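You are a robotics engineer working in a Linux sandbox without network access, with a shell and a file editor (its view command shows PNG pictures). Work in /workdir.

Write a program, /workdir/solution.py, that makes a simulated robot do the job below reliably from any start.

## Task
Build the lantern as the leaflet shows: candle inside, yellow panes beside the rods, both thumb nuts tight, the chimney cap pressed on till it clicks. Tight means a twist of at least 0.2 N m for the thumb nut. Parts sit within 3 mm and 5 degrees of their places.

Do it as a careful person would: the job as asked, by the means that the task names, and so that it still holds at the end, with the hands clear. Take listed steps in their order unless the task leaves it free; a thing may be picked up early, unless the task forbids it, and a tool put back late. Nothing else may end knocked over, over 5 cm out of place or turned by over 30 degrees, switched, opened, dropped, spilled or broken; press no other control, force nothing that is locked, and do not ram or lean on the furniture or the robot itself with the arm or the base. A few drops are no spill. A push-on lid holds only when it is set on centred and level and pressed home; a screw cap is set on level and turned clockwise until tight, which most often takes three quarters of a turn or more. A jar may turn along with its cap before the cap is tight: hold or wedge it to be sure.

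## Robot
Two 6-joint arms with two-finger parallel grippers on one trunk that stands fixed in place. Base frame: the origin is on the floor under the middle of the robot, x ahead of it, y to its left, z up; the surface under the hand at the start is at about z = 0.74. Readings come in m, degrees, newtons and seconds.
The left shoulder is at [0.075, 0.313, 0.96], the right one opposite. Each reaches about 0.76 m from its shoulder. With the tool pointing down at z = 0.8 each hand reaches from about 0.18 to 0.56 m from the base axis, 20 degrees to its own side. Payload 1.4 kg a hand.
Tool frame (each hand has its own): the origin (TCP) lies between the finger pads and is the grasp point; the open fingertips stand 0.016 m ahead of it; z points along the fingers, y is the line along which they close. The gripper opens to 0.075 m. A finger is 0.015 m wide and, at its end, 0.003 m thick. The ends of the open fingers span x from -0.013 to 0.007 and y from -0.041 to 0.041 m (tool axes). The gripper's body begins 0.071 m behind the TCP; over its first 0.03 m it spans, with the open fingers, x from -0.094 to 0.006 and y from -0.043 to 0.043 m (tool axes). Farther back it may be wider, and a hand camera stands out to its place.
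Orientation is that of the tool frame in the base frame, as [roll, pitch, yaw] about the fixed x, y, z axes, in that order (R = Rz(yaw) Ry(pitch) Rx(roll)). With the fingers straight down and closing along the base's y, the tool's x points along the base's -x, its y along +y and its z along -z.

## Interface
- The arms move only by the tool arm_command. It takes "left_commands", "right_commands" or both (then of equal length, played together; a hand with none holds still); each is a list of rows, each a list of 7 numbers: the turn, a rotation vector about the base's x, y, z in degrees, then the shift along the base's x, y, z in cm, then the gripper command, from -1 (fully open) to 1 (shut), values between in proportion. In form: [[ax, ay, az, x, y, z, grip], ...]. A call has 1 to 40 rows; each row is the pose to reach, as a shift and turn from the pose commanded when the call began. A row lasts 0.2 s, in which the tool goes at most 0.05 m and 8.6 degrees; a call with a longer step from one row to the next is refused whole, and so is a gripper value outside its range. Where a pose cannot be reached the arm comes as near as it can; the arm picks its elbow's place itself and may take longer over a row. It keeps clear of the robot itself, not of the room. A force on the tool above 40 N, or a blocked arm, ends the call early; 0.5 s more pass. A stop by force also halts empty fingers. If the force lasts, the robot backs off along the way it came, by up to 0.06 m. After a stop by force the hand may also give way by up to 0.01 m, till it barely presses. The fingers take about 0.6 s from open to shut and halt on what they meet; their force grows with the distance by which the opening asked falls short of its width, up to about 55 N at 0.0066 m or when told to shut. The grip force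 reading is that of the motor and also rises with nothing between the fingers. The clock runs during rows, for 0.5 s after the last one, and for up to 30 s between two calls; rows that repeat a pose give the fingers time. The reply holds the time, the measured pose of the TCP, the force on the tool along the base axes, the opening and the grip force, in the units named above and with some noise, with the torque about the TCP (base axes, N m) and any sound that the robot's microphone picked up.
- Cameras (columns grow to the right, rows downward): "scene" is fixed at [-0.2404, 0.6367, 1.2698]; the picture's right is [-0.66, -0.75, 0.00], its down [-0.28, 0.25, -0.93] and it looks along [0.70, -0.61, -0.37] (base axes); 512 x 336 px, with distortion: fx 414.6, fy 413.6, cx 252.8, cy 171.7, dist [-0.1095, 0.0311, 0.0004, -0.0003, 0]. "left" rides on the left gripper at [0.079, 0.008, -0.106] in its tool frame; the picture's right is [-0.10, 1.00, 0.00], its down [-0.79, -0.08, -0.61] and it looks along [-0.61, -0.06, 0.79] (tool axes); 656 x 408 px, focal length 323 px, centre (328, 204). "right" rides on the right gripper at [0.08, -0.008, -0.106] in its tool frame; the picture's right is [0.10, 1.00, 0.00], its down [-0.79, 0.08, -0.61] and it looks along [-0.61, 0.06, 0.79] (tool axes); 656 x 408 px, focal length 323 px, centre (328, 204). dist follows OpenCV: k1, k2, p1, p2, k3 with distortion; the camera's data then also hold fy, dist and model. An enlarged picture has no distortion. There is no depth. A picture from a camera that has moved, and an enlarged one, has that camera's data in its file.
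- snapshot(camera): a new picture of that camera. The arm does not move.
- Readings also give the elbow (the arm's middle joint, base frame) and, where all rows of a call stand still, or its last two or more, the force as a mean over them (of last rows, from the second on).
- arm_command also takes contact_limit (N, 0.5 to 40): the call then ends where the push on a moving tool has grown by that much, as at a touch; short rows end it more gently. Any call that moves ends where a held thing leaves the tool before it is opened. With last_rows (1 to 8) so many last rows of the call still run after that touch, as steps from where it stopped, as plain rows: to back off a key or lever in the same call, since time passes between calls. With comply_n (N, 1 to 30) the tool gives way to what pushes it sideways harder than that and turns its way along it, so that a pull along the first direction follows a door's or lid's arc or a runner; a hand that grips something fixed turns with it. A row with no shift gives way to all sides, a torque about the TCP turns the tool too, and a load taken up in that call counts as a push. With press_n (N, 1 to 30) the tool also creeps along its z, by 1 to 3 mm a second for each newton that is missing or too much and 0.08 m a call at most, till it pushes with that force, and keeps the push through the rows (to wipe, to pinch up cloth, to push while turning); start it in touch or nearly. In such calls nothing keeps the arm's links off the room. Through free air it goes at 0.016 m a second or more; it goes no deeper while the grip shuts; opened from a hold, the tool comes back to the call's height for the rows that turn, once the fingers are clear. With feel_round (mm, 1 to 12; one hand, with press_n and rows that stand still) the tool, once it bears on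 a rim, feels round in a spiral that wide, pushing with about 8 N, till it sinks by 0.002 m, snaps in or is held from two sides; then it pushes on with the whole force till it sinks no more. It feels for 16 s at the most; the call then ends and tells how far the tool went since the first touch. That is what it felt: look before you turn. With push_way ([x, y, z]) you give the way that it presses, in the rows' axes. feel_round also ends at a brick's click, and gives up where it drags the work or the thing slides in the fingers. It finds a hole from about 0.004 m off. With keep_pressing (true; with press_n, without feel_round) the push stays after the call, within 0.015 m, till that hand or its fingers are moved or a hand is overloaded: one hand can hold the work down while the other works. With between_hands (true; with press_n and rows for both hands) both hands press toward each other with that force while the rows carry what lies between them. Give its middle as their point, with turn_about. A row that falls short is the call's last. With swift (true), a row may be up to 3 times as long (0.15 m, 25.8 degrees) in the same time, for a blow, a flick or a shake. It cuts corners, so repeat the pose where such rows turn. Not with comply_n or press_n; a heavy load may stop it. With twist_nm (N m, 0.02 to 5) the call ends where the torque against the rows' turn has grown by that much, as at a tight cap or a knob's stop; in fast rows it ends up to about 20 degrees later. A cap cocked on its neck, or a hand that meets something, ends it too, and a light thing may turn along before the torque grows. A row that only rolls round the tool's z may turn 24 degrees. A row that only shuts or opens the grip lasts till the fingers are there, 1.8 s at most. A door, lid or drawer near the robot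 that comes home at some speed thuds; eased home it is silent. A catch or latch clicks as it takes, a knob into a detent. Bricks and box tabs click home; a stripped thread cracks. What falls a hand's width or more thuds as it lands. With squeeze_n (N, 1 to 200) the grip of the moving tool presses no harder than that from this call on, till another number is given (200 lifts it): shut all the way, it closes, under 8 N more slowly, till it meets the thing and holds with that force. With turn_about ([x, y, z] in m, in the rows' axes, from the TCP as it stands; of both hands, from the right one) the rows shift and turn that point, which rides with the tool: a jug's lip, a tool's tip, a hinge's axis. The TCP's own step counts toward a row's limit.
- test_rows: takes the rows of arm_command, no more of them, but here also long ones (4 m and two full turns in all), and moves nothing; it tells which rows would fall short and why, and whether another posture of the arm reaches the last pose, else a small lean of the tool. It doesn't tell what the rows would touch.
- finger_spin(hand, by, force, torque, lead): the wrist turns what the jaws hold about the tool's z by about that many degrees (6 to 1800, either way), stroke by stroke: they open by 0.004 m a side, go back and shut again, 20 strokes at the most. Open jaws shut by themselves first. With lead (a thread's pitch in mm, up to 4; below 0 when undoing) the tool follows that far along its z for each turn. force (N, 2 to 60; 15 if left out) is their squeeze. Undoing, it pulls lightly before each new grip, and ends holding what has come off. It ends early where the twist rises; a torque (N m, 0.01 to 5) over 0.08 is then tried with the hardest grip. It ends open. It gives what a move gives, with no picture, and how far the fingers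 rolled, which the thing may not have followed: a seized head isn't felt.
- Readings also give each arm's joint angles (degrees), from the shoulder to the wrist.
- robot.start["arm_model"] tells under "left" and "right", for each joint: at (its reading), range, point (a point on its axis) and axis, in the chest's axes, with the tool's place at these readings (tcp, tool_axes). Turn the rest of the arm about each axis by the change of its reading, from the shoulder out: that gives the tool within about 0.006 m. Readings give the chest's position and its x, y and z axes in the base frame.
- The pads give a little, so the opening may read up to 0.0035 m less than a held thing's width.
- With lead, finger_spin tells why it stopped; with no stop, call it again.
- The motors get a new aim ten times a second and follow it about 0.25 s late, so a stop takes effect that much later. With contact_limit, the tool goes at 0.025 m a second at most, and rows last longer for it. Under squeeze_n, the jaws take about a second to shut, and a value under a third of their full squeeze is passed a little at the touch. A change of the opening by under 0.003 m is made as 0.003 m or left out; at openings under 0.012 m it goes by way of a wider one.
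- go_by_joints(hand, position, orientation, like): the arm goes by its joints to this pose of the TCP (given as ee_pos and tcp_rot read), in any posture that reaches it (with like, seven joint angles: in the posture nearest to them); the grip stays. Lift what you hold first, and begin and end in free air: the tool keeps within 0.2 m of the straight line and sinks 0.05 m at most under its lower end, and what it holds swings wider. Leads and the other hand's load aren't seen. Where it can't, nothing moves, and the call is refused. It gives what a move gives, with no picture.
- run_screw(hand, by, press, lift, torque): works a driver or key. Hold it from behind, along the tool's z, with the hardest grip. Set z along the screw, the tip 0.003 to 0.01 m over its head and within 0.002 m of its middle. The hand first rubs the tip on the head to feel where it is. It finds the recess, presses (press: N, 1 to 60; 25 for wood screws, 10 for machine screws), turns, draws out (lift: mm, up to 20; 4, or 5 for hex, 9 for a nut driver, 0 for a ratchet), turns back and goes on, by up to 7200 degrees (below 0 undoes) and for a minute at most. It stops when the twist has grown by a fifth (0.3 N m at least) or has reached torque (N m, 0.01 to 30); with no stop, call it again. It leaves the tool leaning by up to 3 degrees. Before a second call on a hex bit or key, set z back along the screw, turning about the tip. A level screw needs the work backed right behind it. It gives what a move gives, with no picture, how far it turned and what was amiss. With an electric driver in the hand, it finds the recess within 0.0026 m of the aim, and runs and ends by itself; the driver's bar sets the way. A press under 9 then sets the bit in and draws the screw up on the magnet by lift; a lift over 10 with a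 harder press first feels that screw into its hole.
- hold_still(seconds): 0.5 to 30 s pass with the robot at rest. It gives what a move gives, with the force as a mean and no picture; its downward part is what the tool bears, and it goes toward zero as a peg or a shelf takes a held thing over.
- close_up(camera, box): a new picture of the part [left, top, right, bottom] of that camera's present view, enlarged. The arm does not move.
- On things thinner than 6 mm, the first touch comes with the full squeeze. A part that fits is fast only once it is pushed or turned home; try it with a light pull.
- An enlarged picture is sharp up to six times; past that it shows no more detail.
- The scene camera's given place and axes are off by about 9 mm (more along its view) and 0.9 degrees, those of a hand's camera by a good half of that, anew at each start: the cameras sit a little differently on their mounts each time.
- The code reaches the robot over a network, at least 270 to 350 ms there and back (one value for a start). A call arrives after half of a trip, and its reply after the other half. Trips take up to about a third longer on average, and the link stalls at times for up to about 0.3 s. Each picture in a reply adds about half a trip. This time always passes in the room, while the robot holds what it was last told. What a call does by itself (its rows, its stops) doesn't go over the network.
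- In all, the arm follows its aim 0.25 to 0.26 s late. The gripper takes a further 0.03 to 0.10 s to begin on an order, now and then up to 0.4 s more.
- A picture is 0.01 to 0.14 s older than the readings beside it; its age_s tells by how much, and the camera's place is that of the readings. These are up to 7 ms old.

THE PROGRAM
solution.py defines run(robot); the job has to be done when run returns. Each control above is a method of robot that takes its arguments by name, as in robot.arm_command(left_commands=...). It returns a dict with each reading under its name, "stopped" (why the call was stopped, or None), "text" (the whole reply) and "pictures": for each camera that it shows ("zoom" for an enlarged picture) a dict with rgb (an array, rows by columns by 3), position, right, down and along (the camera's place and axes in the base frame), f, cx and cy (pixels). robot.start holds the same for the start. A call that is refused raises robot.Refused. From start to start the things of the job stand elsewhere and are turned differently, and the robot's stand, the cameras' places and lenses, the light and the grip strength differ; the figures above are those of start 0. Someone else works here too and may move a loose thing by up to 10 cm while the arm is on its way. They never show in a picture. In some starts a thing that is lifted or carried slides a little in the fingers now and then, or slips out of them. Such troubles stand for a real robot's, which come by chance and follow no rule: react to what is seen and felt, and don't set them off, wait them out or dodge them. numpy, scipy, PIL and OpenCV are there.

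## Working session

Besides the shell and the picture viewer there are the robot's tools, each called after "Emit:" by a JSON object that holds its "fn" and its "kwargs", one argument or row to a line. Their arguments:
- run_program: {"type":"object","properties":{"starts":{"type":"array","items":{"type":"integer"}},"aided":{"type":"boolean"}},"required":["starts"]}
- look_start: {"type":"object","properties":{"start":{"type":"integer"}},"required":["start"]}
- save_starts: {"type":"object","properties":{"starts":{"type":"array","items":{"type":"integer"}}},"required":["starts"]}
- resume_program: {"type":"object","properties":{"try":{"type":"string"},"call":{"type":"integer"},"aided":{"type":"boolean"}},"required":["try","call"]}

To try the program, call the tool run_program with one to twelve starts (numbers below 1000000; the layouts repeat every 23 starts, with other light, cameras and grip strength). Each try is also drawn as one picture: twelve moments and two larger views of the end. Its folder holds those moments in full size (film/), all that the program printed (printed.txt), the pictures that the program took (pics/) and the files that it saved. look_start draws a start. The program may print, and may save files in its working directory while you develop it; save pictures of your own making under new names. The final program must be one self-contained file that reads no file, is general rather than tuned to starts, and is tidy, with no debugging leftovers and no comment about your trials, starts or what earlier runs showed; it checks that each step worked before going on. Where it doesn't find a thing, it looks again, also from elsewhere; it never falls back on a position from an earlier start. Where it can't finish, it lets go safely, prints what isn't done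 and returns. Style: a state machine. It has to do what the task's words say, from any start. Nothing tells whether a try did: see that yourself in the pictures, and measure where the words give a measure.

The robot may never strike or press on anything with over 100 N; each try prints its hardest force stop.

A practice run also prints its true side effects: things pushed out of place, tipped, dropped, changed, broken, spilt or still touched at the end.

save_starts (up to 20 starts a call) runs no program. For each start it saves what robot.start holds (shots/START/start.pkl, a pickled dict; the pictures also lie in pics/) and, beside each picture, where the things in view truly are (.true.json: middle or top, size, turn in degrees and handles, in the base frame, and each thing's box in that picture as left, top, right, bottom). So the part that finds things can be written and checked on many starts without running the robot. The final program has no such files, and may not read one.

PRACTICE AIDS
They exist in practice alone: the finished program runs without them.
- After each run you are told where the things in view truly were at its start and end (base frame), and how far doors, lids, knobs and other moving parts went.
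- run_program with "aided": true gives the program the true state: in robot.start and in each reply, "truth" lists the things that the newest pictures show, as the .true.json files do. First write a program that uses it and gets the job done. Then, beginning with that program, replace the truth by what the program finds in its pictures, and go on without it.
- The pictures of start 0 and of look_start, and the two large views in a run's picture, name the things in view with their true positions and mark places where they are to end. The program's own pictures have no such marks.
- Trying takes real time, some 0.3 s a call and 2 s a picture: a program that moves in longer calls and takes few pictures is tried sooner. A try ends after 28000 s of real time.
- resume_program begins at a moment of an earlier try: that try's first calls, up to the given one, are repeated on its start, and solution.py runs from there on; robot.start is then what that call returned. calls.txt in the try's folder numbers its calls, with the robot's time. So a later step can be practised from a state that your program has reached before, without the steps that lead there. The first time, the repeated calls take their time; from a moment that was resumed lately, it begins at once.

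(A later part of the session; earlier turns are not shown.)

View /workdir/tmp/a.png

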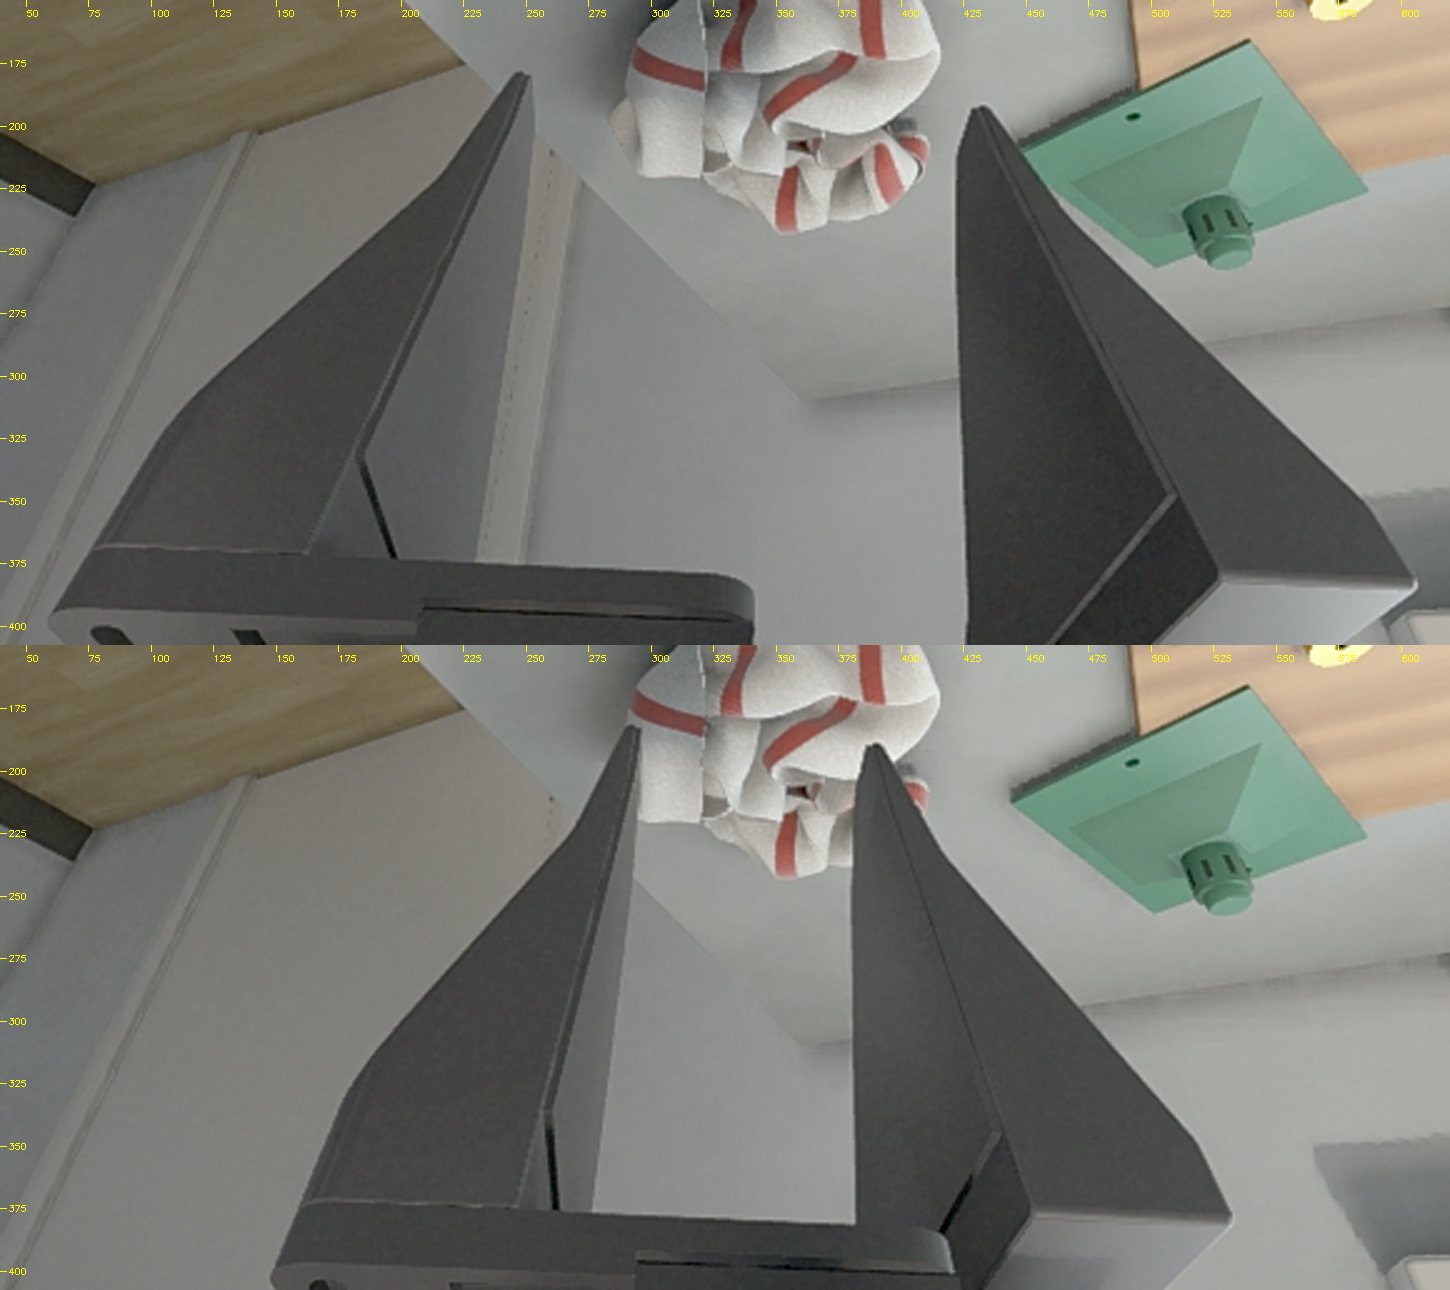

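```bash
cd /workdir; ls -la . src dev runs tmp | head -150
```

```text
.:
total 48
drwxr-xr-x  9 agent agent 4096 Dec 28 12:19 .
drwxr-xr-x 22 root  root  4096 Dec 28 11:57 ..
drwxr-xr-x  2 agent agent 4096 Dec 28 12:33 dev
drwxr-xr-x  2 agent agent 4096 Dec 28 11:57 pics
drwxr-xr-x 12 agent agent 4096 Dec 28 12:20 runs
drwxr-xr-x 25 agent agent 4096 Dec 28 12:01 shots
-rw-r--r--  1 agent agent 7030 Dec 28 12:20 solution.py
drwxr-xr-x  2 agent agent 4096 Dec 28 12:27 src
drwxr-xr-x  3 agent agent 4096 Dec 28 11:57 start0
drwxr-xr-x  2 agent agent 4096 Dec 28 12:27 tmp

dev:
total 64
drwxr-xr-x 2 agent agent 4096 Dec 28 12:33 .
drwxr-xr-x 9 agent agent 4096 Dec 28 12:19 ..
-rw-r--r-- 1 agent agent  677 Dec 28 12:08 an1.py
-rw-r--r-- 1 agent agent 3276 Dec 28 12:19 base.py
-rw-r--r-- 1 agent agent 2000 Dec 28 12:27 cal1.py
-rw-r--r-- 1 agent agent 2009 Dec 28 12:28 cal2.py
-rw-r--r-- 1 agent agent 1715 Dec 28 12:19 fitbase.py
-rw-r--r-- 1 agent agent 1275 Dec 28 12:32 fitbase2.py
-rw-r--r-- 1 agent agent 1318 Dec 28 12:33 fitbase3.py
-rw-r--r-- 1 agent agent 1720 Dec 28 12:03 kin.py
-rw-r--r-- 1 agent agent  898 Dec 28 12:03 kin0.py
-rw-r--r-- 1 agent agent 5614 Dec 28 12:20 lib0.py
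-rw-r--r-- 1 agent agent  596 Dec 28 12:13 mont.py
-rw-r--r-- 1 agent agent 1198 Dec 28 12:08 plot.py
-rw-r--r-- 1 agent agent 1595 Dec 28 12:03 reach1.py

runs:
total 48
drwxr-xr-x 12 agent agent 4096 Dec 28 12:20 .
drwxr-xr-x  9 agent agent 4096 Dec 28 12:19 ..
drwxr-xr-x  4 agent agent 4096 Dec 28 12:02 003_start11
drwxr-xr-x  4 agent agent 4096 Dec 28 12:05 004_start0
drwxr-xr-x  4 agent agent 4096 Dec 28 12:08 005_start0
drwxr-xr-x  4 agent agent 4096 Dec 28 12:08 005_start5
drwxr-xr-x  4 agent agent 4096 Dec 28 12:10 006_start0
drwxr-xr-x  4 agent agent 4096 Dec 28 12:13 007_start1
drwxr-xr-x  4 agent agent 4096 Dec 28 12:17 008_start1
drwxr-xr-x  4 agent agent 4096 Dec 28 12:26 009_start1
drwxr-xr-x  4 agent agent 4096 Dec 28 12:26 009_start12
drwxr-xr-x  4 agent agent 4096 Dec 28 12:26 009_start2

src:
total 32
drwxr-xr-x 2 agent agent 4096 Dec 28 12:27 .
drwxr-xr-x 9 agent agent 4096 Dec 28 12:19 ..
-rw-r--r-- 1 agent agent  266 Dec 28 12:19 00_head.py
-rw-r--r-- 1 agent agent 1899 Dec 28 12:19 10_geometry.py
-rw-r--r-- 1 agent agent 3576 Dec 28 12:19 30_shapes.py
-rw-r--r-- 1 agent agent  951 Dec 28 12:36 35_parts.py
-rw-r--r-- 1 agent agent 5972 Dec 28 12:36 40_vision.py

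tmp:
total 6440
drwxr-xr-x 2 agent agent    4096 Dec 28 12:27 .
drwxr-xr-x 9 agent agent    4096 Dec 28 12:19 ..
-rw-r--r-- 1 agent agent 1666495 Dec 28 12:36 a.png
-rw-r--r-- 1 agent agent 1380449 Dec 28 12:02 b.png
-rw-r--r-- 1 agent agent   77949 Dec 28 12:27 cal_009_start1.pkl
-rw-r--r-- 1 agent agent   79536 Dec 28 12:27 cal_009_start12.pkl
-rw-r--r-- 1 agent agent   77745 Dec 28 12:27 cal_009_start2.pkl
-rw-r--r-- 1 agent agent   19068 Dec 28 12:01 layouts.txt
-rw-r--r-- 1 agent agent 3272060 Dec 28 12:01 scenes.png
```

```bash
cd /workdir; cat src/*.py
```

```text
"""Builds the glass lantern of the leaflet."""

import itertools
import math
from collections import namedtuple

import cv2
import numpy as np
from scipy.optimize import least_squares
from scipy.spatial import ConvexHull
from scipy.spatial.transform import Rotation
# ---------------------------------------------------------------- geometry

X, Y, Z = np.eye(3)
MM = 1e-3


def vec(*values):
    return np.array(values, float)


def unit(v):
    return np.asarray(v, float) / np.linalg.norm(v, axis=-1, keepdims=True)


def turn(rotvec):
    """Rotation matrix of a rotation vector in degrees."""
    return cv2.Rodrigues(np.radians(np.asarray(rotvec, float)))[0]


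def turn_of(R):
    """Rotation vector, in degrees, of a rotation matrix."""
    return Rotation.from_matrix(R[:3, :3]).as_rotvec(degrees=True)


def pose(p=(0, 0, 0), R=None):
    T = np.eye(4)
    T[:3, 3] = p
    if R is not None:
        T[:3, :3] = R
    return T


def flat_pose(x, y, z, yaw):
    return pose((x, y, z), turn(Z * yaw))


def inverse(T):
    return pose(-T[:3, :3].T @ T[:3, 3], T[:3, :3].T)


def apply(T, points):
    return np.asarray(points, float) @ T[:3, :3].T + T[:3, 3]


def shifted(T, shift):
    return pose(T[:3, 3] + shift, T[:3, :3])


def nudged(T, step):
    """T moved by a step (metres, then degrees) along and about its own axes."""
    return T @ pose(step[:3], turn(step[3:]))


def step_between(A, B):
    """The step that nudges A onto B."""
    D = inverse(A) @ B
    return np.r_[D[:3, 3], turn_of(D)]


def wrap(angle, period=360.0):
    return (angle + period / 2) % period - period / 2


def heading(v):
    return math.degrees(math.atan2(v[1], v[0]))


def yaw_of(T):
    return heading(T[:3, 0])


def toward(azimuth):
    return turn(Z * azimuth) @ X


def angle_between(a, b):
    return math.degrees(math.acos(np.clip(unit(a) @ unit(b), -1, 1)))


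def lean_of(T):
    return angle_between(T[:3, 2], Z)


def swing(a, b):
    """The shortest rotation that takes direction a to direction b."""
    axis = np.cross(unit(a), unit(b))
    size = np.linalg.norm(axis)
    return np.eye(3) if size < 1e-9 else turn(axis / size * angle_between(a, b))
# ---------------------------------------------------------------- edge models


class Shape:
    """A rigid part as a set of edges, and of convex solids that hide edges."""

    def __init__(self):
        self.lines, self.circles, self.cones, self.solids = [], [], [], []

    def loop(self, corners):
        self.lines += [(corners[i - 1], corners[i]) for i in range(len(corners))]
        return self

    def solid(self, corners):
        planes = np.unique(ConvexHull(corners).equations.round(7), axis=0)
        self.solids.append((np.asarray(corners, float), planes))
        return self

    def stack(self, levels, centre=(0, 0), edges=True):
        """A square-cut solid through levels of (half x, half y, z)."""
        rings = [rectangle(a, b, z, centre) for a, b, z in levels]
        if edges:
            self.loop(rings[0]).loop(rings[-1])
            for low, high in zip(rings, rings[1:]):
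                self.lines += list(zip(low, high))
        return self.solid(np.vstack(rings))

    def circle(self, radius, z, centre=(0, 0)):
        self.circles.append((vec(*centre, z), radius))
        return self

    def lathe(self, levels, centre=(0, 0), rims=(0, -1)):
        """A round solid through levels of (radius, z)."""
        for k in rims:
            self.circle(*levels[k], centre)
        for (r0, z0), (r1, z1) in zip(levels, levels[1:]):
            self.cones.append((vec(*centre, z0), r0, vec(*centre, z1), r1))
        spokes = np.array([toward(a) for a in range(0, 360, 20)])
        return self.solid(np.vstack([vec(*centre, z) + r * spokes for r, z in levels]))

    def corners(self):
        return np.vstack([corners for corners, _ in self.solids])

    def samples(self, eye, spacing):
        """Points on the edges as seen from the eye, and the edges' directions there."""
        points, ways = [], []
        for a, b in self.lines + self._outlines(eye):
            n = int(np.linalg.norm(b - a) / spacing) + 1
            points.append(a + np.outer((np.arange(n) + 0.5) / n, b - a))
            ways.append(np.tile(unit(b - a), (n, 1)))
        for centre, radius in self.circles:
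            a = np.linspace(0, 2 * np.pi, max(12, int(2 * np.pi * radius / spacing)), False)
            points.append(centre + radius * np.c_[np.cos(a), np.sin(a), 0 * a])
            ways.append(np.c_[-np.sin(a), np.cos(a), 0 * a])
        return np.vstack(points), np.vstack(ways)

    def _outlines(self, eye):
        lines = []
        for a, r0, b, r1 in self.cones:
            v = eye - a
            grazing = (r0 + (r1 - r0) * v[2] / (b[2] - a[2])) / max(math.hypot(*v[:2]), 1e-9)
            if abs(grazing) < 1:
                for side in (-1, 1):
                    spoke = toward(heading(v) + side * math.degrees(math.acos(grazing)))
                    lines.append((a + r0 * spoke, b + r1 * spoke))
        return lines

    def hides(self, eye, points, margin):
        """Which points lie behind the solids, these being grown by the margin."""
        hidden = np.zeros(len(points), bool)
        for _, planes in self.solids:
            start = planes[:, :3] @ eye + planes[:, 3] - margin
            rate = (points - eye) @ planes[:, :3].T
            at = -start / np.where(np.abs(rate) < 1e-12, 1e-12, rate)
            enter = np.where(rate < 0, at, 0).max(1)
            leave = np.where(rate >= 0, at, 1).min(1)
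            hidden |= enter < np.minimum(leave, 1)
        return hidden


def rectangle(a, b, z, centre=(0, 0)):
    return vec(*centre, z) + np.array([(a, b, 0), (-a, b, 0), (-a, -b, 0), (a, -b, 0)])
# ---------------------------------------------------------------- the parts
# Each part's frame has its origin in the middle of its underside, with z up.

TABLE = 0.74
DECK = 24 * MM
SOCKET_AT, SOCKET_HALF, SOCKET_FLOOR = 50 * MM, 7.4 * MM, 6 * MM
ROD_AT, ROD_RADIUS, SHOULDER, STUD_TOP = 80.2 * MM, 6.5 * MM, 130 * MM, 146 * MM
RING_TOP = 34 * MM


def make_base():
    shape = Shape().stack([(94 * MM, 67 * MM, 0), (94 * MM, 67 * MM, 5 * MM)])
    shape.stack([(92 * MM, 65 * MM, 5 * MM), (92 * MM, 65 * MM, DECK)])
    for i in (-1, 1):
        for j in (-1, 1):
            shape.loop(rectangle(SOCKET_HALF, SOCKET_HALF, DECK, (i * SOCKET_AT, j * SOCKET_AT)))
        shape.lathe([(ROD_RADIUS, DECK), (ROD_RADIUS, SHOULDER)], (i * ROD_AT, 0))
        shape.lathe([(3 * MM, SHOULDER), (3 * MM, STUD_TOP)], (i * ROD_AT, 0), rims=(-1,))
    return shape.lathe([(23 * MM, DECK), (23 * MM, RING_TOP)]).circle(19.5 * MM, RING_TOP)


BASE = make_base()
# ---------------------------------------------------------------- pictures

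LINEAR = ((np.arange(256) / 255) ** 2.2).astype(np.float32)
EDGE_FLOOR = 0.025


class Picture:
    """An undistorted picture; its points are given in the camera's own frame."""

    def __init__(self, data):
        self.rgb = np.asarray(data["rgb"])[:, :, :3]
        self.f = float(data["f"])
        self.centre = vec(data["cx"] - 0.5, data["cy"] - 0.5)
        self.size = vec(*self.rgb.shape[1::-1])
        self.light = cv2.GaussianBlur(LINEAR[self.rgb], (0, 0), 0.8)
        r, g, b = cv2.split(self.light)
        self.tones = cv2.merge([(r + g + b) / 3, 1.2 * (r - g), 0.7 * ((r + g) / 2 - b)])
        self.level = cv2.GaussianBlur(self.tones[:, :, 0], (0, 0), 1.0) + 0.02

    def pixels(self, points):
        points = np.asarray(points, float)
        return points[..., :2] / np.maximum(points[..., 2:], 1e-3) * self.f + self.centre

    def rays(self, pixels):
        flat = (np.asarray(pixels, float) - self.centre) / self.f
        return np.concatenate([flat, np.ones_like(flat[..., :1])], axis=-1)

    def shows(self, pixels, margin=3):
        return ((pixels > margin) & (pixels < self.size - 1 - margin)).all(-1)

    def read(self, image, pixels):
        return cv2.remap(image, pixels.astype(np.float32), None, cv2.INTER_LINEAR,
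                         borderMode=cv2.BORDER_REPLICATE)

    def contrast(self, pixels, normals, offsets):
        """The change of tone per pixel along each normal at each offset, and the brightness there."""
        along = normals[:, ::-1] * (1, -1)
        line = pixels[:, None] + normals[:, None] * offsets[:, None]
        profile = sum(self.read(self.tones, line + k * along[:, None]) for k in (-1.5, 0, 1.5)) / 3
        return np.linalg.norm(np.gradient(profile, offsets, axis=1), axis=2), self.read(self.level, line)

    def edges_near(self, pixels, normals, reach, keep=3):
        """Offsets and strengths of the strongest edges along each normal."""
        pitch = max(0.5, reach / 30)
        offsets = np.arange(-reach - pitch, reach + 1.5 * pitch, pitch)
        c, level = self.contrast(pixels, normals, offsets)
        before, here, after = c[:, :-2], c[:, 1:-1], c[:, 2:]
        strength = here / level[:, 1:-1]
        peak = (here > before) & (here >= after) & (strength > EDGE_FLOOR)
        peak &= strength > 0.2 * strength.max(1, keepdims=True)
        place = offsets[1:-1] + 0.5 * pitch * (before - after) / np.minimum(
            before - 2 * here + after, -1e-9)
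        best = np.argsort(-strength * peak, axis=1)[:, :keep]
        found = np.take_along_axis(peak, best, 1)
        return (np.where(found, np.take_along_axis(place, best, 1), 1e6),
                np.take_along_axis(strength, best, 1) * found)


def visible_edges(picture, shape, T, others=(), spacing=6.0):
    """Edge points and directions (in the shape's frame) that the picture should show."""
    eye = inverse(T)[:3, 3]
    distance = np.linalg.norm(shape.corners().mean(0) - eye)
    points, ways = shape.samples(eye, spacing * distance / picture.f)
    seen = apply(T, points)
    keep = picture.shows(picture.pixels(seen)) & (seen[:, 2] > 0.02)
    points, ways, seen = points[keep], ways[keep], seen[keep]
    keep = ~shape.hides(eye, points, -0.12 * MM)
    keep &= np.linalg.norm(np.cross(ways, unit(points - eye)), axis=1) > 0.15
    for other, place, margin in others:
        back = inverse(place)
        keep &= ~other.hides(back[:3, 3], apply(back, seen), margin)
    return points[keep], ways[keep]


def edge_pixels(picture, T, points, ways):
    pixels = picture.pixels(apply(T, points))
    along = unit(picture.pixels(apply(T, points + 1e-4 * ways)) - pixels)
    return pixels, along[:, ::-1] * (1, -1)


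def edge_rates(picture, T, points, normals):
    """Pixels that each edge point moves along its normal for a unit step of the pose."""
    seen = apply(T, points)
    push = np.c_[normals, -(normals * seen[:, :2]).sum(1) / seen[:, 2]] * picture.f / seen[:, 2:]
    push = push @ T[:3, :3]
    return np.c_[push, np.radians(np.cross(points, push))]


Fit = namedtuple("Fit", "pose info share count")


def fit_edges(pictures, shape, T, spread, others=(), reaches=(12, 6, 3), prior=None):
    """Refine the pose T of a shape in the camera's frame so that its edges meet the pictures'.

    spread is the uncertainty of the prior pose along and about the shape's own axes."""
    prior = T if prior is None else prior
    stiffness = np.diag(1 / np.square(spread))
    info, share, count = np.zeros((6, 6)), 0.0, 0
    for reach in reaches:
        sets = []
        for picture in pictures:
            points, ways = visible_edges(picture, shape, T, others)
            if len(points):
                pixels, normals = edge_pixels(picture, T, points, ways)
                offsets, _ = picture.edges_near(pixels, normals, reach)
                sets.append((picture, points, normals, (pixels * normals).sum(1)[:, None] + offsets))
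        if not sets:
            return Fit(T, np.zeros((6, 6)), 0.0, 0)
        for width in np.geomspace(reach * 0.7, max(0.7, reach * 0.2), 6):
            rates, misses = [], []
            for picture, points, normals, targets in sets:
                gaps = targets - (picture.pixels(apply(T, points)) * normals).sum(1)[:, None]
                misses.append(np.take_along_axis(gaps, np.abs(gaps).argmin(1)[:, None], 1)[:, 0])
                rates.append(edge_rates(picture, T, points, normals))
            rates, misses = np.vstack(rates), np.concatenate(misses)
            weights = 1 / (1 + (misses / width) ** 2) ** 2 / max(width, 2.0) ** 2
            info = rates.T @ (rates * weights[:, None])
            pull = rates.T @ (weights * misses) + stiffness @ step_between(T, prior)
            T = nudged(T, np.linalg.solve(info + stiffness, pull))
        share, count = float(np.mean(np.abs(misses) < 1.3)), len(misses)
    return Fit(T, info, share, count)
```

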